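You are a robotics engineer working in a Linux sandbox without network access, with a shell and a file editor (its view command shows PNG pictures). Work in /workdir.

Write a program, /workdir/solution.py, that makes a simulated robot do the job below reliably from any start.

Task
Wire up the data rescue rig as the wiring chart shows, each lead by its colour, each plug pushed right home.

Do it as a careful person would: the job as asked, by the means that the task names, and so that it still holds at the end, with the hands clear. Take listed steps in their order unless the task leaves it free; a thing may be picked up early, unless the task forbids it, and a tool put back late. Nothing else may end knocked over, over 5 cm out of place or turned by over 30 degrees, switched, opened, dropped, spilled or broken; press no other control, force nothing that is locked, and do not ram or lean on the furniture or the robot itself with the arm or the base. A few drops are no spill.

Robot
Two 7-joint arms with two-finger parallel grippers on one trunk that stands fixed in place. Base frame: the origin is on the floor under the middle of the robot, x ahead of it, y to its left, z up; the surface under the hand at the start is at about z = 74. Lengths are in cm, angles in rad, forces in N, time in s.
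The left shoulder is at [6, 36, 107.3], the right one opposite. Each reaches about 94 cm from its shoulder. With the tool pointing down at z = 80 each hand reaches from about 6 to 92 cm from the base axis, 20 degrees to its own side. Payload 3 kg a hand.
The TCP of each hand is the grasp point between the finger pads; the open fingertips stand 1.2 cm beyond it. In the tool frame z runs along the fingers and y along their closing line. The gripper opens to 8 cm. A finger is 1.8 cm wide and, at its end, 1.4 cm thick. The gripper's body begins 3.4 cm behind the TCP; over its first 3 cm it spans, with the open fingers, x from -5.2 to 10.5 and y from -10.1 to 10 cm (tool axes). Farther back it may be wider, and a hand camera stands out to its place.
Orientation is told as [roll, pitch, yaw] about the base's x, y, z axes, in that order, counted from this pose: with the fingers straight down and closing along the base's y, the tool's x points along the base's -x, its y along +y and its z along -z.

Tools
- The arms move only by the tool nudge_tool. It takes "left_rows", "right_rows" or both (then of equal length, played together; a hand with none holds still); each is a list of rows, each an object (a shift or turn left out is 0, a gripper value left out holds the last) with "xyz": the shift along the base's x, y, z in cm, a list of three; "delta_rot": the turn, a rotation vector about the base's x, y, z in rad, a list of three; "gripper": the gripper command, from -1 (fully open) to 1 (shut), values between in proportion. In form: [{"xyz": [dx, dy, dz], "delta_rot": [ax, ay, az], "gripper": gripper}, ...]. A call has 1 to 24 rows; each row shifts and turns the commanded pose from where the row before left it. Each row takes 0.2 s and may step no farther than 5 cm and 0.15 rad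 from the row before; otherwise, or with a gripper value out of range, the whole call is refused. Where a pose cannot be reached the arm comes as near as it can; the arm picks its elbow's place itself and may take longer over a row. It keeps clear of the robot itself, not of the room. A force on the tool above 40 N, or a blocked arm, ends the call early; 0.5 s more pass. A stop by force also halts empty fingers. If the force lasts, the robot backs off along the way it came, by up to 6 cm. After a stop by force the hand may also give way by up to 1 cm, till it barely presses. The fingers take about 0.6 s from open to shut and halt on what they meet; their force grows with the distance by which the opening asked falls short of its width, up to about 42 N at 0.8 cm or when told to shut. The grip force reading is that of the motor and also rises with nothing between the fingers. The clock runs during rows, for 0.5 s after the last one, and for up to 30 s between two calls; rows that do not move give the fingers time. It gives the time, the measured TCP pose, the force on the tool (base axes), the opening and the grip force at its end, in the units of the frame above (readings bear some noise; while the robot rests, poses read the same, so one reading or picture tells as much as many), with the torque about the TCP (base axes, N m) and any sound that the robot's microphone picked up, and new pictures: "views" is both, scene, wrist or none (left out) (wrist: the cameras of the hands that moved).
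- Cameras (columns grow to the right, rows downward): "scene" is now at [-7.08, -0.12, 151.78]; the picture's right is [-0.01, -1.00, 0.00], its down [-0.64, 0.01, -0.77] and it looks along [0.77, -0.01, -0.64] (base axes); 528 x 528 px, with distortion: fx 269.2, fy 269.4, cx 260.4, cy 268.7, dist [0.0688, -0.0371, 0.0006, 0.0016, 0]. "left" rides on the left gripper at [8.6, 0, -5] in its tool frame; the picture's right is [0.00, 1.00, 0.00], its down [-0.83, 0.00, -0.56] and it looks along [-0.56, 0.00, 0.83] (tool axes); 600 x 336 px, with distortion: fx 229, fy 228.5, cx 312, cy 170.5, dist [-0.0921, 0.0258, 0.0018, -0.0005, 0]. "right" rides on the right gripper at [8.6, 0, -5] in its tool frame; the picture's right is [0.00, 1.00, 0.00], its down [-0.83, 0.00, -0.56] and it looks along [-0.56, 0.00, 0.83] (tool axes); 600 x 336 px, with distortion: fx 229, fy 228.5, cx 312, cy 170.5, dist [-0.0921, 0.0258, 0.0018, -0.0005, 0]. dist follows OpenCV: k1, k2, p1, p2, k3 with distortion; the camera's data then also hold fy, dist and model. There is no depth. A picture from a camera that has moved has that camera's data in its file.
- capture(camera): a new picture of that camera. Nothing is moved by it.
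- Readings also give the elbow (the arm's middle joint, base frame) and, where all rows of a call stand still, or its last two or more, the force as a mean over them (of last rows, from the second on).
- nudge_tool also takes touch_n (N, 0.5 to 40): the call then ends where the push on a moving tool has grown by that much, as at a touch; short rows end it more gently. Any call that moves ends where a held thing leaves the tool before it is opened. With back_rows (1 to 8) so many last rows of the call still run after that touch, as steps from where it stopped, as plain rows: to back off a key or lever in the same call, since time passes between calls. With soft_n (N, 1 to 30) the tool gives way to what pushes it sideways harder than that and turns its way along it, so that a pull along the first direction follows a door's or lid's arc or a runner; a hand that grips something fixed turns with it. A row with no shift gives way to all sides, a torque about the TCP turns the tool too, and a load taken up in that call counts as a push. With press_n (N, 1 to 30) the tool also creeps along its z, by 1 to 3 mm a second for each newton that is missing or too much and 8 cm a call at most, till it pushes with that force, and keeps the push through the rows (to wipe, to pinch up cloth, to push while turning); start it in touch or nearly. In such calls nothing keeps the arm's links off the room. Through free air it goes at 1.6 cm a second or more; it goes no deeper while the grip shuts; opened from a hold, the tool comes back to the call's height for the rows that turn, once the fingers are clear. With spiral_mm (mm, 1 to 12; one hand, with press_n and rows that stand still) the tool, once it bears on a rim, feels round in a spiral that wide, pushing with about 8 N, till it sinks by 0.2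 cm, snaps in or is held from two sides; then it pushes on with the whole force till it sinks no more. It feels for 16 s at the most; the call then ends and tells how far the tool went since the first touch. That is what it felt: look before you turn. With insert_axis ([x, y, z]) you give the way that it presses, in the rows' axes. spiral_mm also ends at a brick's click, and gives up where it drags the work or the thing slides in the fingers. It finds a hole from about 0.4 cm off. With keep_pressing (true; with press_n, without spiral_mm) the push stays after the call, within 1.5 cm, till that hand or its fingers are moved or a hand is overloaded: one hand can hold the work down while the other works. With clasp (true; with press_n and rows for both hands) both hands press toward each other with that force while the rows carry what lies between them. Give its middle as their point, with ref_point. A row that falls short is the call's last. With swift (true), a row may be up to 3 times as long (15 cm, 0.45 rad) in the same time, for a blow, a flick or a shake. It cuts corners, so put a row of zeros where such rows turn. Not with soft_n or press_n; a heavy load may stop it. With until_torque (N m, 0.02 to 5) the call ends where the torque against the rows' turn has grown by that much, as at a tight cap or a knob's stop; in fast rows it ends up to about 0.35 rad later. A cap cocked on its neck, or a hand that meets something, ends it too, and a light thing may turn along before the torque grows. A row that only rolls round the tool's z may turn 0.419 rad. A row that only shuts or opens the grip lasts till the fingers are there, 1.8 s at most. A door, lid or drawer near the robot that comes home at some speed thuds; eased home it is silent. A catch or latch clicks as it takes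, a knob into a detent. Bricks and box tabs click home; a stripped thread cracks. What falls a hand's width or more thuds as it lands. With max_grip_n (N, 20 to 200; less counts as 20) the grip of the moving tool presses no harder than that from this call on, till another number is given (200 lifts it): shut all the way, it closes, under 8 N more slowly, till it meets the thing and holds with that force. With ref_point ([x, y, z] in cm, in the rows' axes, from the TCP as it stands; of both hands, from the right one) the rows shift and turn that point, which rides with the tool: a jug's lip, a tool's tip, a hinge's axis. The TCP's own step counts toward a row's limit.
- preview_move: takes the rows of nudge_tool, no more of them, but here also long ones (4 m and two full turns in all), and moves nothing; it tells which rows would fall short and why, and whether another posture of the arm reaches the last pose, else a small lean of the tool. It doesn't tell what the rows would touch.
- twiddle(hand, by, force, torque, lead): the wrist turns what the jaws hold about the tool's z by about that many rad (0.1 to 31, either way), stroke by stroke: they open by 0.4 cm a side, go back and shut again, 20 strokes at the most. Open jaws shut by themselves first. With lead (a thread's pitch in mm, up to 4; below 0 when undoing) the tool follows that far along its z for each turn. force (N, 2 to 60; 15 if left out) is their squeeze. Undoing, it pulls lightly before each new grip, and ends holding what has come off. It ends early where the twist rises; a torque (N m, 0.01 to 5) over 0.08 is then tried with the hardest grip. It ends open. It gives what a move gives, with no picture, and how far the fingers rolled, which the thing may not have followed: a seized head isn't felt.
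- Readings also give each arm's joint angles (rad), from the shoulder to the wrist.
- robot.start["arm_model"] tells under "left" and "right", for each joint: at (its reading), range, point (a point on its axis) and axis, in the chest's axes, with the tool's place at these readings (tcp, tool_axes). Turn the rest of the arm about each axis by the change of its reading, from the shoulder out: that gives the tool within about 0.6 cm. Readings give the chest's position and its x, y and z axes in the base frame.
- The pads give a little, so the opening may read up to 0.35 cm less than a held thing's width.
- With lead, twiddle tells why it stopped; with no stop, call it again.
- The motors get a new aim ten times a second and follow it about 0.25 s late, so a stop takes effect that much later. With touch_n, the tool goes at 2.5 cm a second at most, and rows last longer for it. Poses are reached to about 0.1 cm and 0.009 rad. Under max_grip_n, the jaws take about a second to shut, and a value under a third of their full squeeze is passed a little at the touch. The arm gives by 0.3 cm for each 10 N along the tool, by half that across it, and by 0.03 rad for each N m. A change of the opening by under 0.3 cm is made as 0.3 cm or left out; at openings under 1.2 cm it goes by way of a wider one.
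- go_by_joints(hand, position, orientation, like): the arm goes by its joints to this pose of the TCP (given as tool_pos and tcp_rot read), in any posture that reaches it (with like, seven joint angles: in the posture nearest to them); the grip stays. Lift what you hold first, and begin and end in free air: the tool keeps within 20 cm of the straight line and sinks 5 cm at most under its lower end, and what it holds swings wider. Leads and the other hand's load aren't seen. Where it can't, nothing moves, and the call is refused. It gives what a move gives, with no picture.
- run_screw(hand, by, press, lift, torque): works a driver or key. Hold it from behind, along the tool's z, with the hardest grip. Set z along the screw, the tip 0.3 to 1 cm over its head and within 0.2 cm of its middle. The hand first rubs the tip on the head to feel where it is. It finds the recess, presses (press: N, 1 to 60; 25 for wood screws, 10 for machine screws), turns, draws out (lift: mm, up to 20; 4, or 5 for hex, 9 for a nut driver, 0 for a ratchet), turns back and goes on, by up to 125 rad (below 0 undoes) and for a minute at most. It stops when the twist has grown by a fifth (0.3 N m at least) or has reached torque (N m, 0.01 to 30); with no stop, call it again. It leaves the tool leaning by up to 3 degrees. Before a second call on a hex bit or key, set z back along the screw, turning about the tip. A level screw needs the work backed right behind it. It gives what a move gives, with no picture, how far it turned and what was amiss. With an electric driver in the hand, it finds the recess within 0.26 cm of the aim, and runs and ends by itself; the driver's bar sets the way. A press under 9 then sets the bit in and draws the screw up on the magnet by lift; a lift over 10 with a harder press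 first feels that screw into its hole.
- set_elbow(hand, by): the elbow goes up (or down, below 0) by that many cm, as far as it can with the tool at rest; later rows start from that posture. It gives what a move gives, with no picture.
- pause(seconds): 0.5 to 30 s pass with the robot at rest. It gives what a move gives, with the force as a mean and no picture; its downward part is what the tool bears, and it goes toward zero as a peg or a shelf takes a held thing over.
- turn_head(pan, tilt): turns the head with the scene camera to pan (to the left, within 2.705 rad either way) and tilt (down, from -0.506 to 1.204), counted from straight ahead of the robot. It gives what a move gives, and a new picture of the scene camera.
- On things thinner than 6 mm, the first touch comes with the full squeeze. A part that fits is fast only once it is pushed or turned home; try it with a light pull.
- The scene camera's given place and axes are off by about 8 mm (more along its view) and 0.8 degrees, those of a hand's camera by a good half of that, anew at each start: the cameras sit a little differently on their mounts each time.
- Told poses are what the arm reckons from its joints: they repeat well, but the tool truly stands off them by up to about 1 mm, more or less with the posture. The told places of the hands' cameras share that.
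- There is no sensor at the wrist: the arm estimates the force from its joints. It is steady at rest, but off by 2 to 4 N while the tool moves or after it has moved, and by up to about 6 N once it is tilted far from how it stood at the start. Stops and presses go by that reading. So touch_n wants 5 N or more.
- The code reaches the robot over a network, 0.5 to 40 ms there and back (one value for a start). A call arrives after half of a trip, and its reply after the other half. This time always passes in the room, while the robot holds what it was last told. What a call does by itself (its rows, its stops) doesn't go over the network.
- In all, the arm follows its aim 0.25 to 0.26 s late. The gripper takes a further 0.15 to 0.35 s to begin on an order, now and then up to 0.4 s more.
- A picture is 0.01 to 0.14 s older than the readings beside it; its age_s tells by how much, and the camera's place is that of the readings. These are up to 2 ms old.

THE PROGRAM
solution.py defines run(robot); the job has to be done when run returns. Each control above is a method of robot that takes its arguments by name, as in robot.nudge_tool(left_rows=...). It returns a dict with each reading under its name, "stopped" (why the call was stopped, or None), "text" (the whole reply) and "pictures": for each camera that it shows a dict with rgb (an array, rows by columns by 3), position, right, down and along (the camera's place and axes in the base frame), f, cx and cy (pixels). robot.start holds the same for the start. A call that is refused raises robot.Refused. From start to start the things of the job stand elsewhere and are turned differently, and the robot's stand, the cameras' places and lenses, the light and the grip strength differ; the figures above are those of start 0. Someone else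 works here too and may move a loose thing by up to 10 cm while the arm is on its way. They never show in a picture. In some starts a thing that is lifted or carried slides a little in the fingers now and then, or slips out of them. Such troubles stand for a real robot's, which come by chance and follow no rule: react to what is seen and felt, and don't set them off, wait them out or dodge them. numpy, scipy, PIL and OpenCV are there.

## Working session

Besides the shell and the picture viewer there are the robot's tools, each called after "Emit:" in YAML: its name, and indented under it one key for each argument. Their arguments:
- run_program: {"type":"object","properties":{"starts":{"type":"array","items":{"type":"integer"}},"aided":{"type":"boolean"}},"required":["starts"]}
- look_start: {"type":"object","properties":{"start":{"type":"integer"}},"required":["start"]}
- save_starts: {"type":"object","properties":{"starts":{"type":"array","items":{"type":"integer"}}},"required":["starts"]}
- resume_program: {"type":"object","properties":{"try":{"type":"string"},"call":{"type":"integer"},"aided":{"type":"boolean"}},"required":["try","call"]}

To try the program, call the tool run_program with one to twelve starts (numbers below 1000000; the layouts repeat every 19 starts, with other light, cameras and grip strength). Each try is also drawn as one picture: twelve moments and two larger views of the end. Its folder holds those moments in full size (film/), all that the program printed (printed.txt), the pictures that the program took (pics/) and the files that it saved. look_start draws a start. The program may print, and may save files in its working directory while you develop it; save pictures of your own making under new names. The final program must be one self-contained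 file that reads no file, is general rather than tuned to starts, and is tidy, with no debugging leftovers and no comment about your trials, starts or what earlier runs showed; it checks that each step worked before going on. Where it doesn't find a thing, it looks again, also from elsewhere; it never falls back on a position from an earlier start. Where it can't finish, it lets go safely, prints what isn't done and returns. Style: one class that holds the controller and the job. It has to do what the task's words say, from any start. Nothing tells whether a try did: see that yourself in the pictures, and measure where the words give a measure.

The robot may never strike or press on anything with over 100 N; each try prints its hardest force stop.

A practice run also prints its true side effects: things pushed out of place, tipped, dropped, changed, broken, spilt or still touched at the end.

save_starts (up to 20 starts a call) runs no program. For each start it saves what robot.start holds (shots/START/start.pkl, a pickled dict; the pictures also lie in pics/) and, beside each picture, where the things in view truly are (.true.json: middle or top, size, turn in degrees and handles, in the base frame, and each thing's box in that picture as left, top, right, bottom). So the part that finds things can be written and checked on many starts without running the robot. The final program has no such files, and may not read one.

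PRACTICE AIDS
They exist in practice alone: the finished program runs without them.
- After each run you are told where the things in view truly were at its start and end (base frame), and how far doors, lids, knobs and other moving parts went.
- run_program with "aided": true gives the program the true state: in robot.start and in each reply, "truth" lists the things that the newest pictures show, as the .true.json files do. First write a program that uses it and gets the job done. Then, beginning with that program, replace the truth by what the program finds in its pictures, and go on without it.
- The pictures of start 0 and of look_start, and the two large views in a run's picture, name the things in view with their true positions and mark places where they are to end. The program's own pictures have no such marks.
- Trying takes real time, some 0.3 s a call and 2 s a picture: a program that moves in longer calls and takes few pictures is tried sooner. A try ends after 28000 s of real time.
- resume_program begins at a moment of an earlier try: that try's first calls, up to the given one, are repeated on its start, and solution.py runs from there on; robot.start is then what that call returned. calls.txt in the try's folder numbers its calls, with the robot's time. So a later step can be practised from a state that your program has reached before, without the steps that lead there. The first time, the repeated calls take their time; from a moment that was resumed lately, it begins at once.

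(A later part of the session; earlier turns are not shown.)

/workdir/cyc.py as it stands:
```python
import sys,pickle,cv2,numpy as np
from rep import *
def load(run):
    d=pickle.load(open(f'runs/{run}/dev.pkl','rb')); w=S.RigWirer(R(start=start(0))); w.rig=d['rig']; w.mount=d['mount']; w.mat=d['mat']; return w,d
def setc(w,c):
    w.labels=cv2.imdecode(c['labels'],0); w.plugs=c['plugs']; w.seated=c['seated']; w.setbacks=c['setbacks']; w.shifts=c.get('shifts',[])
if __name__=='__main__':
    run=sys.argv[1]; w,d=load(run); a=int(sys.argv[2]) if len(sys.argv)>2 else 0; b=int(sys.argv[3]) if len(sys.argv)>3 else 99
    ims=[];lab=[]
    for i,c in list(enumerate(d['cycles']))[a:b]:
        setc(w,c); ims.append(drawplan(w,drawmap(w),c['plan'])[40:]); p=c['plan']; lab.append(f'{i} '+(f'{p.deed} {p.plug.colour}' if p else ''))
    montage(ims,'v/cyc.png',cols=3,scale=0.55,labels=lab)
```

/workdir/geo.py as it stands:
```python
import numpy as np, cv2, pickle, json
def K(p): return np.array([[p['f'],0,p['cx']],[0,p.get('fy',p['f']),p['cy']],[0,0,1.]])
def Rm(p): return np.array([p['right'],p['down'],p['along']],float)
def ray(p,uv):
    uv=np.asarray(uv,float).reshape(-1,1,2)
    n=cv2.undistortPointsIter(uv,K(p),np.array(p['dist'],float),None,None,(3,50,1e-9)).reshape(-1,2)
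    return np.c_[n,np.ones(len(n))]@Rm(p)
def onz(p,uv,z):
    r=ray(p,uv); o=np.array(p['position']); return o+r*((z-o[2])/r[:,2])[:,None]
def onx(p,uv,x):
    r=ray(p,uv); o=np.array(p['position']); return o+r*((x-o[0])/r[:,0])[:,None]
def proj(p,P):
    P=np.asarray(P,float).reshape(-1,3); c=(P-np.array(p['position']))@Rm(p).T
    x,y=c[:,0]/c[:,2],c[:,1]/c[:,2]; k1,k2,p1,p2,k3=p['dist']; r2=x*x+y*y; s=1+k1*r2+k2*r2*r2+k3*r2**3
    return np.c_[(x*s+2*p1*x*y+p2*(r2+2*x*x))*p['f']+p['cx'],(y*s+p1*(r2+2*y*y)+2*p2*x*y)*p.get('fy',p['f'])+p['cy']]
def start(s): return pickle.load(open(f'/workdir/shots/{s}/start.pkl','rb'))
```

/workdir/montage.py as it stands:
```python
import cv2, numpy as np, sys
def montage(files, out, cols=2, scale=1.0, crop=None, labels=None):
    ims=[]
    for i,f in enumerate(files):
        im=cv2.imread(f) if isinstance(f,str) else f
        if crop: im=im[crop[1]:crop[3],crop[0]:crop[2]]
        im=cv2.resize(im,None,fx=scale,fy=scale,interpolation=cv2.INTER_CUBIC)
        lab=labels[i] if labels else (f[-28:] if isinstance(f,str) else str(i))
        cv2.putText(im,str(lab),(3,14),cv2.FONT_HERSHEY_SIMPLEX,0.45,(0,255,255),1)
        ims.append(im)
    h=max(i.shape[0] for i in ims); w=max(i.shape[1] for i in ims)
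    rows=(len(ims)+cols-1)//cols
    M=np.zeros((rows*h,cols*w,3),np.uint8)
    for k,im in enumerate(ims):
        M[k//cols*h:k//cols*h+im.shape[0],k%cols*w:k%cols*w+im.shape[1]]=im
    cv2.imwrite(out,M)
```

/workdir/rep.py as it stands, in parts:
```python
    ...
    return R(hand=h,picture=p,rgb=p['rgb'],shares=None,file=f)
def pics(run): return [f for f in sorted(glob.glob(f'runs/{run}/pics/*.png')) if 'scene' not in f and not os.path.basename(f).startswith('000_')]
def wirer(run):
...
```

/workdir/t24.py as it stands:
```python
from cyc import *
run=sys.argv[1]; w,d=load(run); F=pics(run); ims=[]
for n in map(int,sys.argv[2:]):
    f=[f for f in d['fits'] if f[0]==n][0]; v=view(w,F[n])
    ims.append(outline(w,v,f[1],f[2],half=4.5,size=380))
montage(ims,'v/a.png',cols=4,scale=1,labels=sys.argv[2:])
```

```bash
cd /workdir; python - <<'E'
s=open('rep.py').read()
s=s.replace("sorted(glob.glob(f'runs/{run}/pics/*.png'))","sorted(glob.glob(f'runs/{run}/pics/*.png'),key=lambda f:int(os.path.basename(f).split('_')[0]))")
open('rep.py','w').write(s)
E
ls runs/016_start66/pics | sed 's/_.*//' | sort -n | tail -2; grep -n "fit pic\|TROUBLE\|PLAN\|grip " runs/016_start66/log.txt | cut -c1-220 | sed -n 1,90p; python t24.py 016_start66 31 64 65 70 71 86 87 103 109 115 129 261
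```

```text
1120
1120
3:  PLAN carry blue [-24.58  12.12   0.5    0.     0.   133.13] cost 5.5 {'hand': 'right', 'pose': array([-21.81,   9.54,   1.31,   0.  ,  -4.  , 141.39]), 'opening': 1.5, 'width': 0.4, 'path': array([-13.75,   1.33,   1
8:     grip right 0.3 25.0  
10:     grip right 1.78 0.1  
14:  PLAN grasp red [-10.98  -6.6    0.6    0.     0.   -90.7 ] cost 0.7 {'socket': 'dock 12 V', 'hand': 'left', 'gap': 0.15, 'draw': None, 'covered': np.False_}
17:   fit pic 18 red guess [-10.98  -6.6    0.6    0.     0.   -90.7 ] -> [-10.96  -6.58   0.6    0.     0.   -91.28] 0.1
21:     grip left 1.12 24.8  
23:   fit pic 19 red guess [-6.34 12.71  3.21 -0.11  0.11 -0.11] -> [-6.34 12.69  3.21 -0.11  0.11 -0.11] 0.09
24:   fit pic 19 red guess [-6.34 12.71  3.21 -0.11  0.11 -0.11] -> [-6.34 12.7   3.28 -0.11 -0.45 -0.11] 0.08
40:     grip left 2.24 0.1  
44:  PLAN grasp yellow [-17.1   33.51   0.6    0.     0.    87.02] cost 1.0 {'socket': 'supply 19 V', 'hand': 'left', 'gap': 0.15, 'draw': None, 'covered': np.False_}
47:   fit pic 24 yellow guess [-17.1   33.51   0.6    0.     0.    87.02] -> [-17.02  33.51   0.6    0.     0.    87.42] 0.11
51:     grip left 1.12 25.5  
53:   fit pic 25 yellow guess [-6.19 22.79  3.25 -0.   -0.29  0.13] -> [-6.19 22.8   3.25 -0.   -0.29  0.13] 0.08
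54:   fit pic 25 yellow guess [-6.19 22.79  3.25 -0.   -0.29  0.13] -> [-6.19 22.8   3.33 -0.    0.81  0.13] 0.07
70:     grip left 2.24 0.0  
74:  PLAN grasp blue [ -15.94  -23.24    0.5     0.      0.   -105.28] cost 1.2 {'socket': 'dock DATA', 'hand': 'right', 'gap': 0.15, 'draw': None, 'covered': np.False_}
77:   fit pic 30 blue guess [ -15.94  -23.24    0.5     0.      0.   -105.28] -> [ -15.81  -23.46    0.5     0.      0.   -104.77] 0.13
81:     grip right 1.62 24.9  
83:   fit pic 31 blue guess [-6.36  6.29  3.25  0.28 -0.11 -0.07] -> [-6.36  6.37  3.25  0.28 -0.11 -0.07] 0.14
84:   fit pic 31 blue guess [-6.36  6.29  3.25  0.28 -0.11 -0.07] -> [-6.36  6.37  3.29  0.28 -2.54 -0.07] 0.12
101:     grip right 2.74 0.0  
105:  PLAN grasp yellow [-19.39 -16.42   0.6    0.     0.   -94.13] cost 1.2 {'socket': 'cloner 19 V', 'hand': 'right', 'gap': 0.15, 'draw': None, 'covered': np.False_}
108:   fit pic 36 yellow guess [-19.39 -16.42   0.6    0.     0.   -94.13] -> [-19.25 -16.49   0.6    0.     0.   -94.26] 0.11
112:     grip right 1.12 25.4  
114:   fit pic 37 yellow guess [-6.31 -2.66  3.26  0.11  0.11 -0.26] -> [-6.31 -2.55  3.26  0.11  0.11 -0.26] 0.08
115:   fit pic 37 yellow guess [-6.31 -2.66  3.26  0.11  0.11 -0.26] -> [-6.31 -2.55  3.19  0.11 -2.48 -0.26] 0.09
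131:     grip right 2.24 0.0  
135:  PLAN rake red [-3.69 41.57  0.6   0.    0.   60.26] cost 5.7 {'hand': 'left', 'pose': array([ -4.4,  36.7,   1.4,   0. , -10. ,   0. ]), 'end': array([-12.52,  36.7 ,   1.4 ,   0.  , -10.  ,   0.  ])}
145:  PLAN carry red [-8.09 41.78  0.6   0.    0.   31.67] cost 5.2 {'hand': 'left', 'pose': array([-11.33,  39.79,   1.31,   0.  ,  -4.  ,  61.92]), 'opening': np.float64(2.0530694955377387), 'width': 0.4, 'path': array
150:     grip left 0.26 25.4  
152:     grip left 1.78 0.1  
156:  PLAN grasp red [-12.86  38.78   0.6    0.     0.    55.64] cost 0.0 {'socket': 'supply 12 V', 'hand': 'left', 'gap': 0.15, 'draw': None, 'covered': np.False_}
159:   fit pic 50 red guess [-12.86  38.78   0.6    0.     0.    55.64] -> [-12.83  38.75   0.6    0.     0.    55.3 ] 0.11
163:     grip left 1.16 25.4  
165:   fit pic 51 red guess [-6.11 30.42  3.27  0.   -0.23  0.13] -> [-6.11 30.43  3.27  0.   -0.23  0.13] 0.11
166:   fit pic 51 red guess [-6.11 30.42  3.27  0.   -0.23  0.13] -> [-6.11 30.43  3.37  0.    0.8   0.13] 0.09
182:     grip left 2.24 0.1  
186:  PLAN rake blue [  -3.54  -25.37    0.5     0.      0.   -110.25] cost 13.2 {'hand': 'right', 'pose': array([ -2.19,  -6.76,   1.46,   0.  , -16.  ,   0.  ]), 'end': array([-12.52,  -6.76,   1.4 ,   0.  , -10.  ,   
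196:  PLAN carry blue [ -6.03 -23.62   0.6    0.     0.   -58.83] cost 8.3 {'hand': 'right', 'pose': array([ -8.56, -15.26,   1.31,   0.  ,  -4.  ,  38.8 ]), 'opening': 1.5, 'width': 0.4, 'path': array([-24.41, -14.12,  
201:     grip right 0.3 25.1  
203:     grip right 1.82 0.2  
207:  PLAN grasp blue [-21.78 -15.86   0.5    0.     0.   -32.49] cost 0.0 {'socket': 'cloner SOURCE', 'hand': 'right', 'gap': 0.15, 'draw': None, 'covered': np.False_}
210:   fit pic 64 blue guess [-21.78 -15.86   0.5    0.     0.   -32.49] -> [-21.37 -15.74   0.5    0.     0.   -49.1 ] 0.11
214:     grip right 1.65 24.9  
216:   fit pic 65 blue guess [-6.05 -7.3   3.18  0.11 -0.    0.14] -> [-6.05 -8.29  3.18  0.11 -0.    0.14] 0.62
217:   fit pic 65 blue guess [-6.05 -7.3   3.18  0.11 -0.    0.14] -> [-6.05 -7.84  3.63  0.11  6.77  0.14] 0.51
218:  TROUBLE the blue plug has slipped
221:     grip right 2.87 0.1  
225:  PLAN grasp blue [-13.11  -9.08   0.5    0.     0.    18.7 ] cost 0.5 {'socket': 'cloner SOURCE', 'hand': 'right', 'gap': 0.42, 'draw': None, 'covered': np.False_}
228:   fit pic 70 blue guess [-13.11  -9.08   0.5    0.     0.    18.7 ] -> [-13.04  -9.05   0.5    0.     0.    19.27] 0.12
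232:     grip right 1.65 25.1  
234:   fit pic 71 blue guess [-6.06 -7.22  3.2   0.    0.23  0.3 ] -> [-6.06 -7.36  3.2   0.    0.23  0.3 ] 0.57
235:   fit pic 71 blue guess [-6.06 -7.22  3.2   0.    0.23  0.3 ] -> [ -6.06  -7.53   3.11   0.   -11.3    0.3 ] 0.61
236:  TROUBLE the blue plug has slipped
239:     grip right 2.84 0.2  
243:  PLAN rake green [ -6.85 -27.28   0.65   0.     0.   -69.09] cost 5.0 {'hand': 'right', 'pose': array([ -6.23, -23.73,   1.4 ,   0.  , -10.  ,   0.  ]), 'end': array([-12.52, -23.73,   1.4 ,   0.  , -10.  ,   0.  ])
253:  PLAN grasp green [-12.9  -27.87   0.65   0.     0.   -73.48] cost 0.0 {'socket': 'store LAN', 'hand': 'right', 'gap': 0.15, 'draw': array([-16.  , -51.  ,  17.55,   0.  ,  -6.  , -90.  ]), 'covered': np.False_}
256:   fit pic 80 green guess [-12.9  -27.87   0.65   0.     0.   -73.48] -> [-12.81 -28.01   0.65   0.     0.   -73.78] 0.08
260:     grip right 1.42 25.1  
264:   fit pic 81 green guess [ -6.57 -26.16   3.18  -0.17  -0.29   0.17] -> [ -6.57 -26.06   3.18  -0.17  -0.29   0.17] 0.1
265:   fit pic 81 green guess [ -6.57 -26.16   3.18  -0.17  -0.29   0.17] -> [ -6.57 -26.06   3.23  -0.17  -3.44   0.17] 0.08
283:     grip right 2.54 0.0  
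287:  PLAN grasp blue [-11.34 -18.58   0.5    0.     0.   -23.71] cost 0.0 {'socket': 'cloner SOURCE', 'hand': 'right', 'gap': 0.15, 'draw': None, 'covered': np.False_}
290:   fit pic 86 blue guess [-11.34 -18.58   0.5    0.     0.   -23.71] -> [-11.2 -18.4   0.5   0.    0.  -31.3] 0.11
294:     grip right 1.65 25.4  
296:   fit pic 87 blue guess [-6.15 -7.69  3.17  0.11 -0.11 -0.09] -> [-6.15 -7.72  3.17  0.11 -0.11 -0.09] 0.52
297:   fit pic 87 blue guess [-6.15 -7.69  3.17  0.11 -0.11 -0.09] -> [-6.15 -7.92  3.27  0.11  1.04 -0.09] 0.51
298:  TROUBLE the blue plug has slipped
301:     grip right 2.84 0.0  
305:  PLAN carry green [-12.44 -12.35   0.65   0.     0.    40.22] cost 4.1 {'hand': 'right', 'pose': array([-15.25, -14.9 ,   1.31,   0.  ,  -4.  ,  41.47]), 'opening': 1.5, 'width': 0.4, 'path': array([-13.98, -20.12, 
310:     grip right 0.3 24.9  
312:     grip right 1.78 0.1  
316:  PLAN grasp green [-12.88 -16.88   0.65   0.     0.    51.42] cost 0.0 {'socket': 'cloner LAN', 'hand': 'right', 'gap': 0.15, 'draw': None, 'covered': np.False_}
319:   fit pic 96 green guess [-12.88 -16.88   0.65   0.     0.    51.42] -> [-12.89 -16.77   0.65   0.     0.    51.85] 0.08
323:     grip right 1.42 24.9  
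325:   fit pic 97 green guess [ -6.66 -17.23   3.15   0.23  -0.    -0.07] -> [ -6.66 -17.13   3.15   0.23  -0.    -0.07] 0.08
326:   fit pic 97 green guess [ -6.66 -17.23   3.15   0.23  -0.    -0.07] -> [ -6.66 -17.13   3.17   0.23  -0.41  -0.07] 0.08
344:     grip right 2.54 0.1  
348:  PLAN grasp blue [-11.61  -9.95   0.5    0.     0.    29.3 ] cost 3.0 {'socket': 'cloner SOURCE', 'hand': 'right', 'gap': 0.15, 'draw': None, 'covered': np.False_}
351:   fit pic 102 blue guess [-11.61  -9.95   0.5    0.     0.    29.3 ] -> [-11.59  -9.9    0.5    0.     0.    27.55] 0.11
355:     grip right 1.68 25.1  
357:   fit pic 103 blue guess [-6.27 -7.71  3.14  0.11  0.11  0.32] -> [-6.27 -8.49  3.14  0.11  0.11  0.32] 0.63
358:   fit pic 103 blue guess [-6.27 -7.71  3.14  0.11  0.11  0.32] -> [-6.27 -7.67  3.7   0.11 16.79  0.32] 0.4
359:  TROUBLE the blue plug has slipped
362:     grip right 2.87 0.0  
368:  PLAN grasp blue [-12.16 -11.51   0.5    0.     0.     9.52] cost 3.0 {'socket': 'cloner SOURCE', 'hand': 'right', 'gap': 0.15, 'draw': None, 'covered': np.False_}
371:   fit pic 108 blue guess [-12.16 -11.51   0.5    0.     0.     9.52] -> [-12.09 -11.45   0.5    0.     0.     6.26] 0.11
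375:     grip right 1.65 24.8  
377:   fit pic 109 blue guess [-6.22 -7.64  3.09  0.34 -0.29  0.28] -> [-6.22 -8.95  3.09  0.34 -0.29  0.28] 0.6
378:   fit pic 109 blue guess [-6.22 -7.64  3.09  0.34 -0.29  0.28] -> [-6.22 -7.68  3.82  0.34 19.09  0.28] 0.53
```

View /workdir/v/a.png

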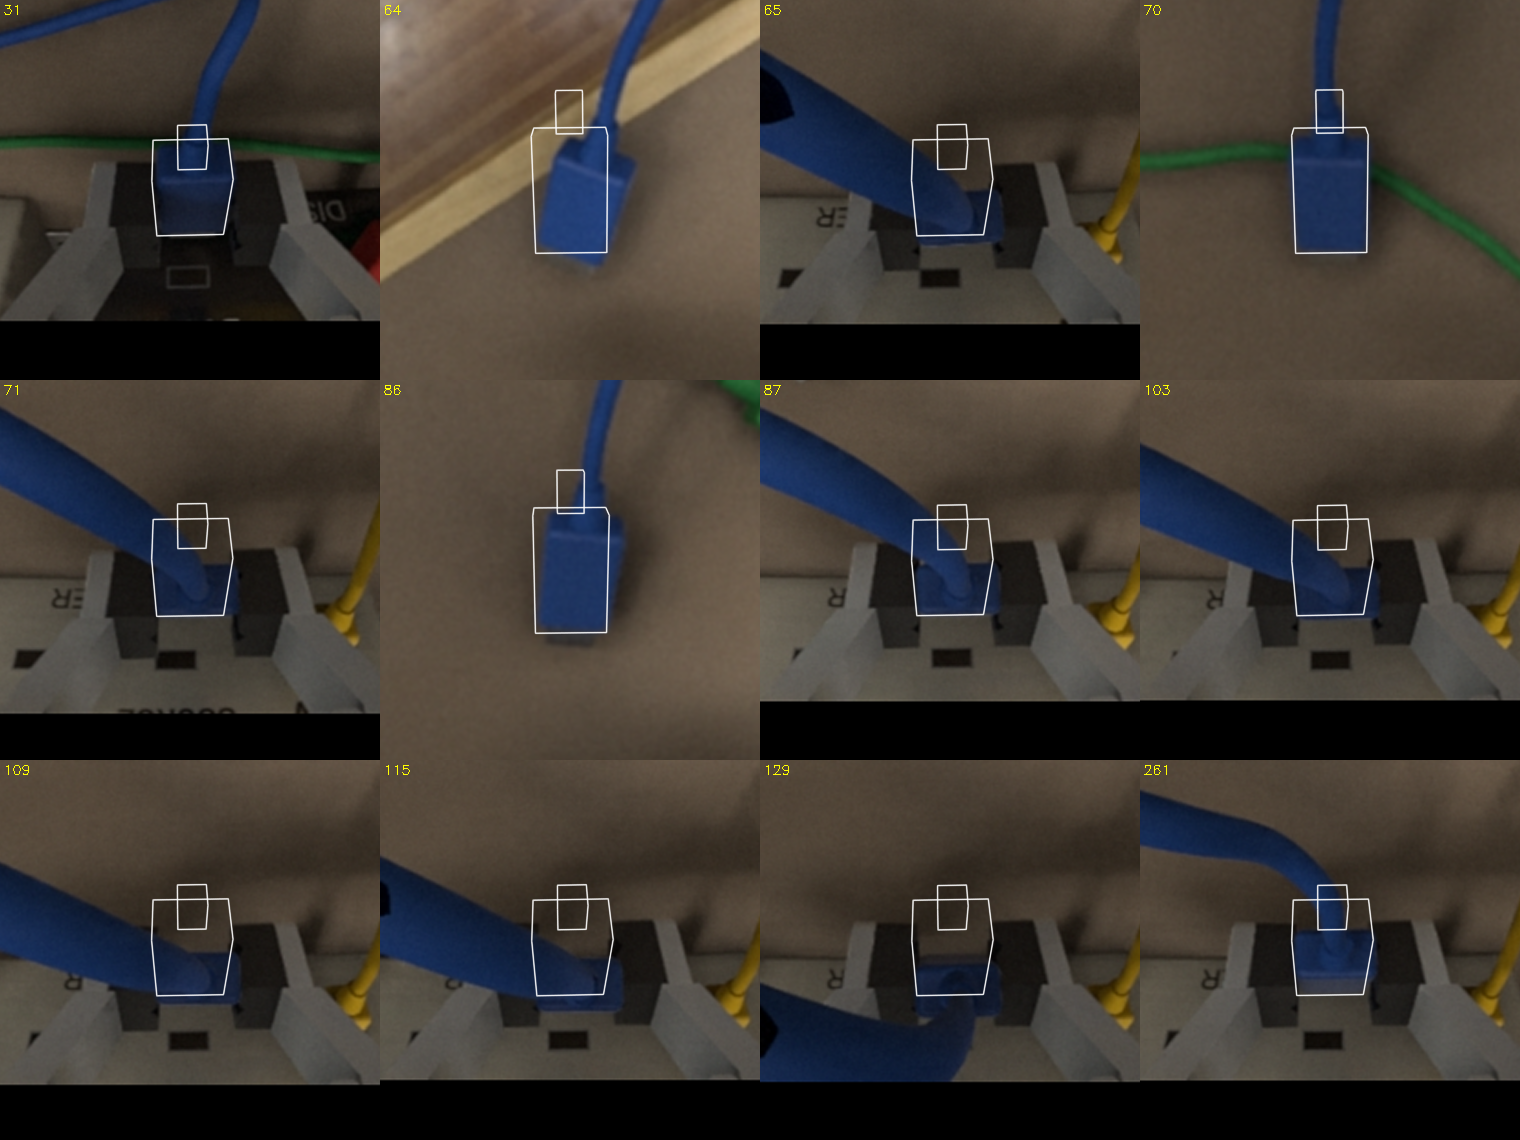

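```bash
cd /workdir; cat seg.sh; cat cyc.py | head -40; grep -n "CYCLE\|PLAN" runs/016_start66/log.txt | cut -c1-130 | sed -n 15,110p | grep PLAN | awk '{print $3,$4,$5,$6,$7,$8,$9,$10,$11,$12}' | head -50; sed -n 1,3p runs/016_start66/calls.txt | cut -c1-200
```

```text
# seg.sh run cycle [cols]
awk -v c="$2" '/^CYCLE/{p=($2==c)} p' runs/$1/log.txt | grep -v "^  plugs" | cut -c1-${3:-200}
import sys,pickle,cv2,numpy as np
from rep import *
def load(run):
    d=pickle.load(open(f'runs/{run}/dev.pkl','rb')); w=S.RigWirer(R(start=start(0))); w.rig=d['rig']; w.mount=d['mount']; w.mat=d['mat']; return w,d
def setc(w,c):
    w.labels=cv2.imdecode(c['labels'],0); w.plugs=c['plugs']; w.seated=c['seated']; w.setbacks=c['setbacks']; w.shifts=c.get('shifts',[])
if __name__=='__main__':
    run=sys.argv[1]; w,d=load(run); a=int(sys.argv[2]) if len(sys.argv)>2 else 0; b=int(sys.argv[3]) if len(sys.argv)>3 else 99
    ims=[];lab=[]
    for i,c in list(enumerate(d['cycles']))[a:b]:
        setc(w,c); ims.append(drawplan(w,drawmap(w),c['plan'])[40:]); p=c['plan']; lab.append(f'{i} '+(f'{p.deed} {p.plug.colour}' if p else ''))
    montage(ims,'v/cyc.png',cols=3,scale=0.55,labels=lab)
grasp red [-12.86 38.78 0.6 0. 0. 55.64] cost 0.0
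rake blue [ -3.54 -25.37 0.5 0. 0. -110.25] cost
carry blue [ -6.03 -23.62 0.6 0. 0. -58.83] cost
grasp blue [-21.78 -15.86 0.5 0. 0. -32.49] cost 0.0
grasp blue [-13.11 -9.08 0.5 0. 0. 18.7 ] cost
rake green [ -6.85 -27.28 0.65 0. 0. -69.09] cost
grasp green [-12.9 -27.87 0.65 0. 0. -73.48] cost 0.0
grasp blue [-11.34 -18.58 0.5 0. 0. -23.71] cost 0.0
carry green [-12.44 -12.35 0.65 0. 0. 40.22] cost 4.1
grasp green [-12.88 -16.88 0.65 0. 0. 51.42] cost 0.0
grasp blue [-11.61 -9.95 0.5 0. 0. 29.3 ] cost
grasp blue [-12.16 -11.51 0.5 0. 0. 9.52] cost 3.0
grasp blue [-13.23 -8.31 0.5 0. 0. 30.02] cost 3.0
carry blue [-13.19 -8.92 0.5 0. 0. 24.26] cost 5.6
carry blue [-13.18 -9.07 0.5 0. 0. 25.6 ] cost
grasp blue [-13.21 -12.58 0.5 0. 0. 3.66] cost 3.0
carry blue [-12.8 -10.15 0.5 0. 0. 17.57] cost 7.3
grasp blue [-13.27 -13.47 0.5 0. 0. -0.72] cost 3.0
carry blue [-13.09 -9.8 0.5 0. 0. 21.62] cost 8.2
carry blue [-13.65 -13.13 0.5 0. 0. -0.39] cost 8.8
carry blue [-13.67 -13.21 0.5 0. 0. 0.56] cost 9.7
grasp blue [-14.18 -15.25 0.5 0. 0. -9.43] cost 3.0
carry blue [-13.35 -8.98 0.5 0. 0. 28.21] cost 10.6
carry blue [-13.12 -12.45 0.5 0. 0. 6.34] cost 11.4
grasp blue [-14.68 -14.2 0.5 0. 0. -6.76] cost 12.0
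grasp blue [-13.66 -8.32 0.5 0. 0. 30.86] cost 12.0
carry blue [-13.9 -8.34 0.5 0. 0. 25.99] cost 12.1
carry blue [-12.89 -12.7 0.5 0. 0. 2.3 ] cost
carry blue [-14.22 -14.86 0.5 0. 0. -8.95] cost 13.9
grasp blue [-17.21 -13.42 0.5 0. 0. -15.64] cost 0.0
carry blue [-13.78 -8.26 0.5 0. 0. 28.15] cost 14.5
carry blue [-12.98 -12.45 0.5 0. 0. 2.72] cost 15.4
carry blue [-14.24 -14.35 0.5 0. 0. -7.62] cost 16.3
grasp blue [-16.68 -13.71 0.5 0. 0. -15.41] cost 3.0
carry blue [-13.75 -8.33 0.5 0. 0. 28.14] cost 16.9
carry blue [-13.38 -12.07 0.5 0. 0. 3.7 ] cost
carry blue [-14.3 -14.08 0.5 0. 0. -5.8 ] cost
grasp blue [-17.11 -12.54 0.5 0. 0. -11.28] cost 12.0
carry blue [-13.56 -8.23 0.5 0. 0. 28.02] cost 19.3
carry blue [-13.27 -11.84 0.5 0. 0. 5.05] cost 20.2
carry blue [-14.19 -13.86 0.5 0. 0. -4.91] cost 21.1
carry blue [-16.31 -13.22 0.5 0. 0. -12.62] cost 22.1
carry blue [-15.41 -13.71 0.5 0. 0. -20.85] cost 23.3
carry blue [-15.38 -13.68 0.5 0. 0. -20.32] cost 26.4
grasp blue [-12.27 -14.97 0.5 0. 0. -25.68] cost 12.0
1 1.2 s nudge_tool
2 3.2 s nudge_tool
3 3.2 s capture
```

```bash
cd /workdir; cat > t26.py <<'E'
from cyc import *
run=sys.argv[1]; F=pics(run); ims=[cv2.imread(F[int(n)]) for n in sys.argv[2:]]
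montage(ims,'v/a.png',cols=3,scale=0.85,labels=[n+' '+os.path.basename(F[int(n)]) for n in sys.argv[2:]])
E
grep CYCLE runs/016_start66/log.txt | sed -n 8,16p | cut -c1-60; python t26.py 016_start66 53 59 61 63 67 69 83 85 99
```

```text
CYCLE 7 t 294.6 pic 46 cpu 0.0 seats r-0.13/0.13 y-0.09/0.10
CYCLE 8 t 337.9 pic 52 cpu 0.2 seats r-0.11/0.14 y-0.08/0.10
CYCLE 9 t 360.0 pic 56 cpu 0.3 seats r-0.14/0.13 y-0.10/0.10
CYCLE 10 t 395.4 pic 60 cpu 0.0 seats r-0.09/0.13 y-0.08/0.1
CYCLE 11 t 434.3 pic 66 cpu 0.4 seats r-0.11/0.14 y-0.10/0.1
CYCLE 12 t 468.7 pic 72 cpu 0.4 seats r-0.12/0.14 y-0.14/0.1
CYCLE 13 t 492.4 pic 76 cpu 0.0 seats r-0.13/0.14 y-0.09/0.1
CYCLE 14 t 554.9 pic 82 cpu 0.0 seats r-0.07/0.13 y-0.11/0.0
CYCLE 15 t 591.4 pic 88 cpu 0.3 seats r-0.16/0.13 y-0.11/0.0
```

View /workdir/v/a.png

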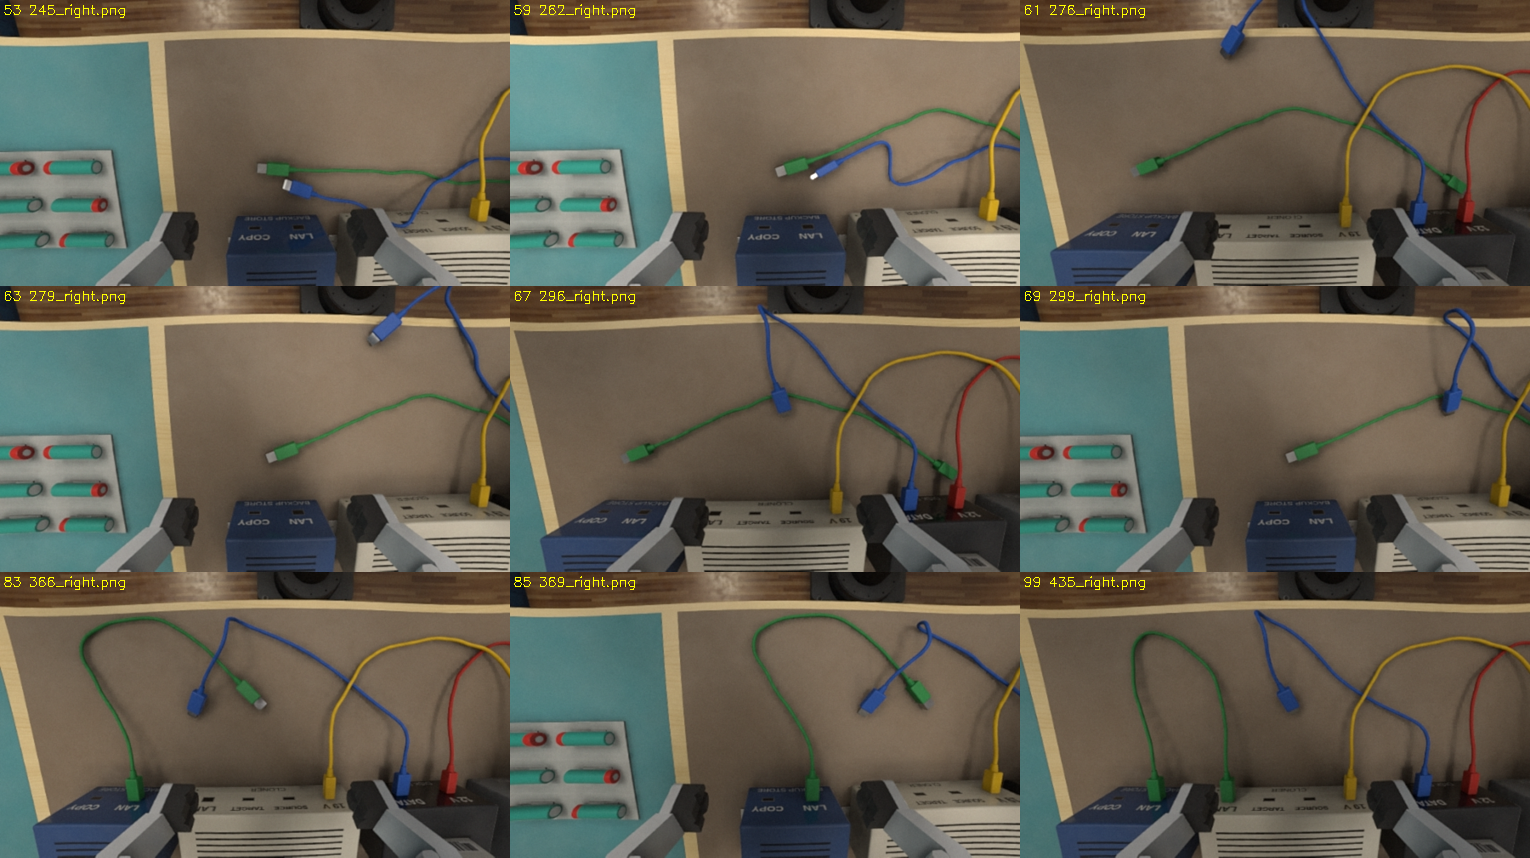

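```bash
cd /workdir; for r in 016_start70 016_start68 016_start74; do echo == $r; tail -n 3 runs/$r/printed.txt | cut -c1-400; done; bash seg.sh 016_start70 8 170; grep -B6 "TROUBLE" runs/016_start70/log.txt | cut -c1-170 | tail -42
```

```text
== 016_start70
Trying again: the left hand fell short
All eight plugs are home.
 0:r-g 1:g-g. 2:r-r 3:g-r. 4:r-g 5:c-g! 6:c-g! 7:g-r. 8:g-b! 9:c-g 10:g-g. 11:r-y 12:d-y. 13:r-y 14:g-y. 15:B-b 16:d-b. 17:c-b 18:g-b.! p0.01 p0.05 p0.01 p-0.01 p-0.05 p-0.01 p0.04 p0.02
== 016_start68
Trying again: the green plug stood on its edge
All eight plugs are home.
 0:g-r. 1:g-r. 2:d-y. 3:g-yx. 4:r-b 5:d-b. 6:c-b 7:g-b. 8:B-g 9:d-g! 10:d-g. 11:g-g! 12:g-g. p0.06 p0.04 p0.02 p0.12 p-0.01 p0.08 p0.02 p-0.02
== 016_start74
Trying again: the green plug stood on its edge
All eight plugs are home.
 0:g-y. 1:g-y! 2:g-r. 3:g-r. 4:g-y! 5:B-y 6:g-y. 7:d-b. 8:g-bxx. 9:r-g 10:d-g. 11:g-g! A-0.02 A0.00 12:g-g. p0.04 p0.03 p-0.04 p0.03 p0.00 p0.04 p0.03 p-0.03
CYCLE 8 t 263.0 pic 48 cpu 0.6 seats g-0.02/0.10 r0.05/0.15 r-0.15/0.14
  PLAN grasp blue [-14.57   7.43   0.5    0.     0.    92.81] cost 2.5 {'socket': 'dock DATA', 'hand': 'right', 'gap': 0.42, 'draw': None, 'covered': True}
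     268.3 left [-31.28  66.96  29.96   0.11  -0.17  -0.1 ] lag [-0.28  0.05  0.04] F [-1. -1.  0.] 8.01 [-0.1 -0.6 -0.5  2.6 -0.3  1.  -0.4]  
     272.3 right [-14.96  10.84   9.    -0.06  10.08  92.61] lag [0.23 0.08 0.  ] F [-2.  1.  1.] 2.69 [ 0.4  0.6  0.3  1.9 -0.4  0.8 -0.6]  
   fit pic 52 blue guess [-14.57   7.43   0.5    0.     0.    92.81] -> [-14.52   7.52   0.5    0.     0.    91.76] 0.11
     274.3 right [-14.81   7.14   8.96  -0.11  -6.02  91.4 ] lag [0.3  0.04 0.04] F [-2.  1. -0.] 2.69 [ 0.1  0.5  0.5  2.1 -0.3  0.5 -0.8]  
     276.2 right [-14.73   7.01   4.22   0.    -6.02  91.81] lag [0.22 0.17 0.09] F [-2.  0.  1.] 2.69 [ 0.2  0.6  0.4  2.1 -0.3  0.4 -0.8]  
     278.7 right [-14.53   7.24   1.74   0.11  -6.02  91.81] lag [0.24 0.1  0.06] F [-0. -1.  2.] 2.69 [ 0.2  0.7  0.4  2.1 -0.3  0.4 -0.8]  
     grip right 1.74 41.4  
     282.0 right [-14.49   4.75   2.02   0.11  -6.02  92.09] lag [0.29 0.09 0.08] F [-2. -0. -0.] 1.74 [ 0.1  0.7  0.4  2.1 -0.3  0.4 -0.8]  
     287.0 right [-10.43   5.56   8.41   0.17  -5.79  43.73] lag [0. 0. 0.] F [0. 0. 1.] 1.6 [ 0.3  0.5  0.2  2.1 -0.2  0.5 -0.1]  stopped in row 12 (right hand): the for
  TROUBLE stopped in row 12 (right hand): the force on the tool passed its limit at 40 N (the readings are from after the stop); the commanded pose is now the measured on
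     288.8 right [-13.46   5.53   9.49   0.17  -5.9   43.73] lag [-0.04  0.03 -0.08] F [-1. -1.  0.] 1.6 [ 0.3  0.5  0.2  2.2 -0.2  0.4 -0.1]  
     292.7 right [-13.56   5.6    2.15  -0.23  -6.07  43.73] lag [0. 0. 0.] F [-2.  1.  2.] 1.57 [ 0.4  0.6  0.2  2.1 -0.2  0.3 -0. ]  stopped in row 6 (right hand): the 
     grip right 2.77 0.0  
     295.6 right [-13.52   5.53  16.    -0.23  -6.07  43.73] lag [-0.04  0.07  0.  ] F [-0.  1.  1.] 2.77 [ 0.3  0.3  0.3  2.2 -0.1  0.6 -0.1]  
  plugs [('r', -16.5, -6.0, -89.0, 0.12), ('y', -2.3, 38.3, 89.3, 0.2), ('y', -4.0, -12.6, -91.4, 0.17), ('b', -13.9, -36.3, -93.4, 0.15), ('b', -14.6, 7.4, 91.3, 0.13), 
  PLAN carry green [-13.62  11.1    0.65   0.     0.    91.31] cost 12.5 {'hand': 'right', 'pose': array([-13.22,   3.31,   1.31,   0.  ,  -4.  ,  94.31]), 'opening': 1.5
     177.4 left [-31.5   67.03  29.97  -0.11  -0.17  -0.15] lag [-0.06 -0.02  0.03] F [ 0. -0. -1.] 8.01 [-0.1 -0.5 -0.4  2.6 -0.3  1.  -0.4]  
     180.9 right [-13.44   3.28  10.08   0.17  -3.9   93.93] lag [ 0.23  0.04 -0.08] F [-1.  1.  1.] 1.51 [ 0.2  0.5  0.4  2.2 -0.2  0.5 -1. ]  
     182.2 right [-13.43   3.28   3.89   0.17  -3.9   93.93] lag [0.22 0.04 0.02] F [-2.  0.  1.] 1.51 [ 0.2  0.6  0.3  2.1 -0.3  0.4 -1. ]  
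     184.8 right [-13.22   3.35   1.61   0.34  -3.78  93.93] lag [ 0.22  0.   -0.28] F [-4. -1.  9.] 1.54 [ 0.2  0.7  0.3  2.1 -0.3  0.4 -0.9]  
  TROUBLE the right hand did not get down to its place
--
  plugs [('r', -16.6, -5.9, -89.0, 0.12), ('y', -2.3, 38.3, 89.3, 0.2), ('y', -4.0, -12.6, -91.7, 0.17), ('b', -13.9, -36.3, -93.0, 0.16), ('b', -14.6, 7.4, 92.3, 0.13), 
  PLAN carry green [-13.61  11.1    0.65   0.     0.    92.19] cost 14.3 {'hand': 'right', 'pose': array([-12.88,   0.36,   1.31,   0.  ,  -4.  , 102.19]), 'opening': 1.5
     197.7 left [-31.23  66.92  29.95   0.23  -0.29  -0.15] lag [-0.33  0.09  0.05] F [ 0.  0. -0.] 8.01 [-0.1 -0.6 -0.5  2.6 -0.3  1.  -0.4]  
     201.6 right [-13.08   0.3    9.98  -0.11  -4.01 102.  ] lag [0.2  0.06 0.02] F [-2.  0.  1.] 1.54 [ 0.1  0.4  0.4  2.2 -0.2  0.5 -1.2]  
     202.9 right [-13.09   0.28   3.91  -0.11  -4.01 101.89] lag [ 0.21  0.08 -0.  ] F [-0. -0.  2.] 1.54 [ 0.2  0.6  0.3  2.2 -0.2  0.4 -1.2]  
     205.5 right [-12.86   0.42   1.59   0.11  -3.9  101.89] lag [ 0.19  0.02 -0.28] F [-4.  0.  8.] 1.57 [ 0.2  0.6  0.3  2.1 -0.3  0.4 -1.2]  
  TROUBLE the right hand did not get down to its place
--
     274.3 right [-14.81   7.14   8.96  -0.11  -6.02  91.4 ] lag [0.3  0.04 0.04] F [-2.  1. -0.] 2.69 [ 0.1  0.5  0.5  2.1 -0.3  0.5 -0.8]  
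     276.2 right [-14.73   7.01   4.22   0.    -6.02  91.81] lag [0.22 0.17 0.09] F [-2.  0.  1.] 2.69 [ 0.2  0.6  0.4  2.1 -0.3  0.4 -0.8]  
     278.7 right [-14.53   7.24   1.74   0.11  -6.02  91.81] lag [0.24 0.1  0.06] F [-0. -1.  2.] 2.69 [ 0.2  0.7  0.4  2.1 -0.3  0.4 -0.8]  
     grip right 1.74 41.4  
     282.0 right [-14.49   4.75   2.02   0.11  -6.02  92.09] lag [0.29 0.09 0.08] F [-2. -0. -0.] 1.74 [ 0.1  0.7  0.4  2.1 -0.3  0.4 -0.8]  
     287.0 right [-10.43   5.56   8.41   0.17  -5.79  43.73] lag [0. 0. 0.] F [0. 0. 1.] 1.6 [ 0.3  0.5  0.2  2.1 -0.2  0.5 -0.1]  stopped in row 12 (right hand): the for
  TROUBLE stopped in row 12 (right hand): the force on the tool passed its limit at 40 N (the readings are from after the stop); the commanded pose is now the measured on
--
     666.8 right [-1.67 -7.61  4.23  0.4  -5.9   0.3 ] lag [ 0.02 -0.04  0.05] F [-12.  -0.   3.] 1.6 [ 0.6  0.7 -0.2  1.9  0.3  0.5  0.1] snap 
     667.7 right [-1.66 -7.61  4.23  0.29 -5.73  0.3 ] lag [ 0.26 -0.04  0.05] F [-20.  -2.   5.] 1.6 [ 0.6  0.7 -0.2  1.9  0.3  0.5  0.1]  
     668.7 right [-1.66 -7.61  4.22  0.4  -6.02  0.3 ] lag [-0.12 -0.04  0.06] F [-11.   0.   2.] 1.6 [ 0.6  0.7 -0.2  1.9  0.3  0.4  0.1]  
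   push (True, np.float64(0.9929103318295152))
     grip right 2.69 0.1  
     671.9 right [-1.43 -7.63 16.03  0.4  -6.02  0.3 ] lag [-0.35 -0.02 -0.03] F [-0.  1. -1.] 2.69 [ 0.6  0.5 -0.3  2.   0.2  0.7  0.2]  
  TROUBLE the left hand fell short
```

```bash
cd /workdir; python cyc.py 016_start70 4 10; grep -n "287.0\|285\.\|286\." runs/016_start70/calls.txt | head -3;  grep "^CYCLE [5-9] " runs/016_start70/log.txt | cut -c1-40; tail -22 runs/016_start70/log.txt | head -3 | cut -c1-150; grep -A8 "left hand fell short" runs/016_start70/log.txt | cut -c1-170; grep -h "stopped in row 12" runs/016_start70/log.txt | head -1 | cut -c100-700; python t26.py 016_start70 48 49 50 51 52 53
```

```text
187:187 287.0 s nudge_tool
CYCLE 5 t 172.6 pic 34 cpu 0.5 seats g0.
CYCLE 6 t 191.8 pic 38 cpu 0.3 seats g-0
CYCLE 7 t 213.4 pic 42 cpu 0.3 seats g-0
CYCLE 8 t 263.0 pic 48 cpu 0.6 seats g-0
CYCLE 9 t 301.1 pic 53 cpu 0.3 seats g-0
     780.3 left [-1.71 22.77  4.01  0.11 -5.61  0.3 ] lag [ 0.35 -0.1  -0.01] F [-16.   3.   5.] 1.09 [ 0.6  0.7 -0.2  1.9  0.3  0.5  0.2]  
     781.2 left [-1.71 22.76  4.01  0.17 -5.5   0.3 ] lag [ 0.6  -0.09 -0.01] F [-22.   4.   7.] 1.09 [ 0.6  0.7 -0.2  1.8  0.3  0.5  0.2]  
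     782.1 left [-1.71 22.77  4.01  0.06 -5.67  0.19] lag [ 0.2  -0.1  -0.01] F [-13.   2.   4.] 1.09 [ 0.6  0.7 -0.2  1.9  0.3  0.5  0.2]  
  TROUBLE the left hand fell short
   again store LAN -0.026522907514860306 False
     683.0 left [-31.59  66.99  29.88  -0.4    0.    -0.21] lag [0.03 0.02 0.12] F [ 0. -1. -0.] 7.98 [ 0.2 -0.7 -0.8  2.6 -0.5  1.1 -0.2]  
     685.0 right [ -1.73 -26.06  10.06   0.11  -6.02  -0.38] lag [-0.02  0.01 -0.06] F [-2. -0.  1.] 2.55 [ 0.3  0.5 -0.3  2.1  0.3  0.5 -0.2]  
     686.1 right [ -1.73 -26.09   6.55   0.    -6.3   -0.27] lag [-0.02  0.04 -0.01] F [-1.  1.  1.] 2.55 [ 0.3  0.6 -0.3  2.1  0.4  0.4 -0.3]  
     688.6 right [ -1.74 -25.96   3.88   0.    -6.3   -0.27] lag [-0.02 -0.05  0.05] F [-0.  1.  2.] 2.55 [ 0.3  0.7 -0.3  2.   0.4  0.4 -0.3]  
     grip right 1.43 40.8  
   start push [ -3.05 -26.05   3.94   0.    -6.     0.  ]
     690.7 right [ -1.77 -26.05   3.87   0.    -6.07  -0.38] lag [0.26 0.04 0.06] F [-7.  0.  4.] 1.43 [ 0.3  0.7 -0.3  2.   0.4  0.4 -0.3]  
 0.5  0.2  2.1 -0.2  0.5 -0.1]  stopped in row 12 (right hand): the force on the tool passed its limit at 40 N (the readings are from after the stop); the commanded pose is now the measured one
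```

View /workdir/v/a.png

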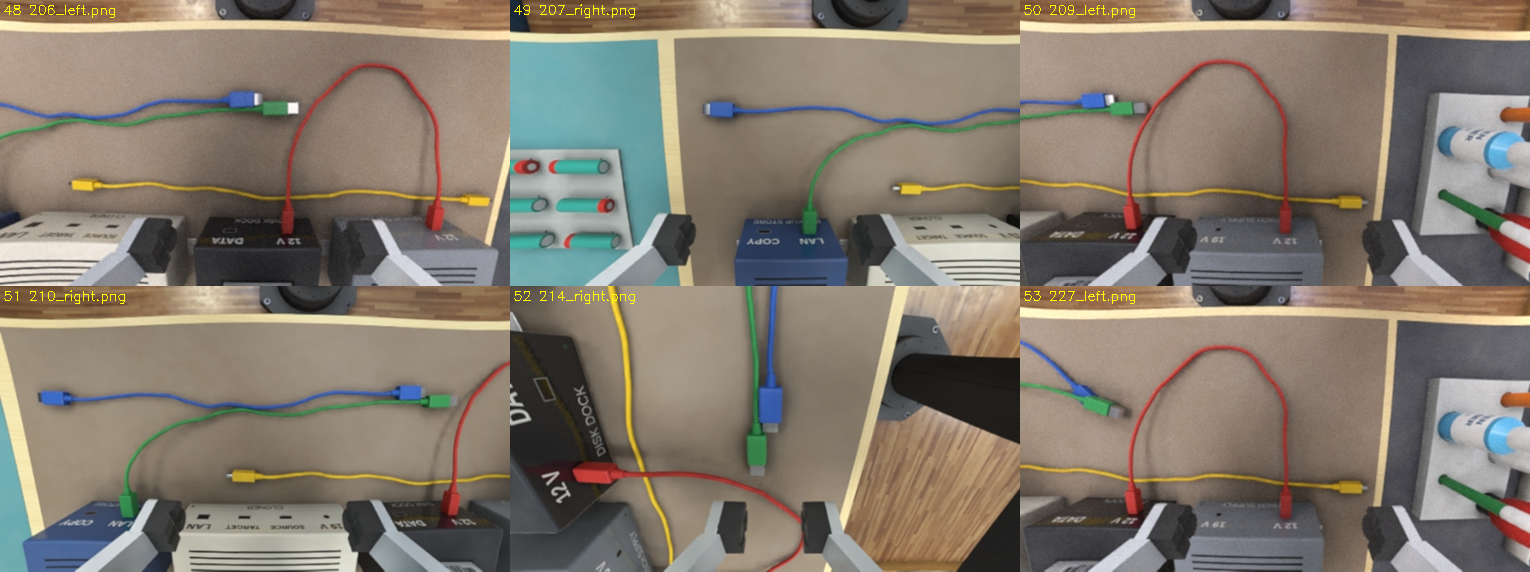

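```bash
cd /workdir; cat > t27.py <<'E'
import glob,re,collections,numpy as np
rows=[]
for f in sorted(glob.glob('runs/01[2-9]_*/log.txt')+glob.glob('runs/02*_*/log.txt')):
    L=open(f).read().split('\n'); plan=None
    for i,l in enumerate(L):
        if l.startswith('CYCLE'): cyc=l.split()[1]
        if l.startswith('  PLAN'): plan=l.split()[1:3]; gap=re.search(r"'gap': ([\d.]+)",l); first=True
        m=re.match(r'\s+grip (\w+) ([\d.]+) ([\d.]+)',l)
        if m and plan and plan[0]=='grasp' and first:
            first=False; w,F=float(m[2]),float(m[3])
            nxt=[x for x in L[i:i+60]]; end=next((k for k,x in enumerate(nxt) if x.startswith('CYCLE')),60)
            tr=[x.strip()[8:50] for x in nxt[:end] if 'TROUBLE' in x]
            W={'red':1.2,'yellow':1.2,'blue':1.7,'green':1.5}[plan[1]]
            rows.append((plan[1],W,w,F,gap[1],f[5:-8],cyc,tr))
for c in (1.2,1.5,1.7):
    r=[x for x in rows if x[1]==c]; e=np.array([x[2]-c+0.0025*x[3] for x in r])
    print(c,len(r),np.percentile(e[e>-0.12],[0,5,50,95,100]).round(3),sorted(set(round(x[3]) for x in r)))
    for x,v in zip(r,e):
        if v>0.06 or -0.16<v<-0.06: print('   ',round(v,2),x)
E
python t27.py; bash seg.sh 016_start74 1 150 | head -8;  bash seg.sh 016_start74 4 150 | head -8
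```

```text
1.2 190 [-0.043 -0.021 -0.005  0.016  0.142] [23, 24, 25, 26, 27, 28, 29, 30, 31, 32, 33, 34, 35, 36, 37, 38, 39, 40, 41, 43, 44, 45]
    0.14 ('yellow', 1.2, 1.27, 28.8, '0.42', '013_start37', '13', ['the yellow plug has slipped'])
1.5 122 [-0.031 -0.021  0.002  0.022  0.026] [23, 24, 25, 26, 27, 28, 29, 30, 31, 32, 33, 34, 35, 37, 38, 39, 40, 41, 43, 44]
    -0.16 ('green', 1.5, 1.24, 40.3, '0.15', '012_start3', '6', ['the green plug is not squarely in the fing'])
1.7 109 [-0.056 -0.04  -0.005  0.043  0.193] [3, 23, 24, 25, 26, 27, 28, 29, 30, 31, 32, 33, 34, 35, 37, 38, 40, 41, 43, 44]
    0.14 ('blue', 1.7, 1.78, 24.9, '0.15', '016_start66', '32', ['the blue plug has slipped'])
    0.14 ('blue', 1.7, 1.74, 41.4, '0.42', '016_start70', '8', ['stopped in row 12 (right hand): the force '])
    0.19 ('blue', 1.7, 1.79, 41.2, '0.15', '016_start70', '16', [])
CYCLE 1 t 65.0 pic 16 cpu 0.4 seats y0.03/0.10
  PLAN grasp yellow [ -14.     -8.51    0.6     0.      0.   -103.89] cost 0.9 {'socket': 'cloner 19 V', 'hand': 'left', 'gap': 0.42, 'draw': None, 'c
     69.5 right [-26.46 -57.12  30.09   0.    -0.23   0.21] lag [-0.01  0.08 -0.09] F [-1. -1. -0.] 8.0 [-0.1 -0.6 -0.5  2.6 -0.3  1.  -0.3]  
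     73.7 left [ -14.93  -11.9     9.04    0.      9.8  -103.61] lag [ 0.08 -0.01 -0.04] F [-0. -1.  2.] 2.23 [ 0.7  0.7  0.2  1.8 -0.4  0.9 -0.7]  
   fit pic 20 yellow guess [ -14.     -8.51    0.6     0.      0.   -103.89] -> [ -13.94   -8.65    0.6     0.      0.   -104.26] 0.26
  TROUBLE the yellow plug is no longer where it was
     74.9 left [ -14.95  -11.84   16.      0.      9.8  -103.61] lag [ 0.1  -0.07  0.  ] F [-0.  0.  1.] 2.23 [ 0.6  0.5  0.3  1.8 -0.3  1.  -0.7]  
CYCLE 4 t 175.7 pic 33 cpu 0.0 seats y0.04/0.10 r0.11/0.12 r-0.06/0.15
  PLAN grasp yellow [ -14.01   -8.59    0.6     0.      0.   -103.99] cost 3.9 {'socket': 'cloner 19 V', 'hand': 'left', 'gap': 0.42, 'draw': None, 'c
     179.7 right [-26.51 -57.17  30.28   0.29  -0.11   0.21] lag [ 0.04  0.13 -0.28] F [-1. -0.  0.] 8.0 [ 0.  -0.6 -0.6  2.6 -0.4  1.1 -0.3]  
     183.8 left [ -15.    -12.11    9.07    0.     10.08 -104.01] lag [ 0.14  0.12 -0.07] F [-0. -1.  2.] 2.16 [ 0.5  0.7  0.4  1.7 -0.5  0.9 -0.6]  
   fit pic 37 yellow guess [ -14.01   -8.59    0.6     0.      0.   -103.99] -> [ -13.95   -8.65    0.6     0.      0.   -104.13] 0.26
  TROUBLE the yellow plug is no longer where it was
     185.0 left [ -14.96  -12.07   16.1     0.     10.08 -104.01] lag [ 0.1   0.08 -0.1 ] F [ 0. -1.  2.] 2.16 [ 0.5  0.6  0.4  1.7 -0.4  1.  -0.7]  
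```

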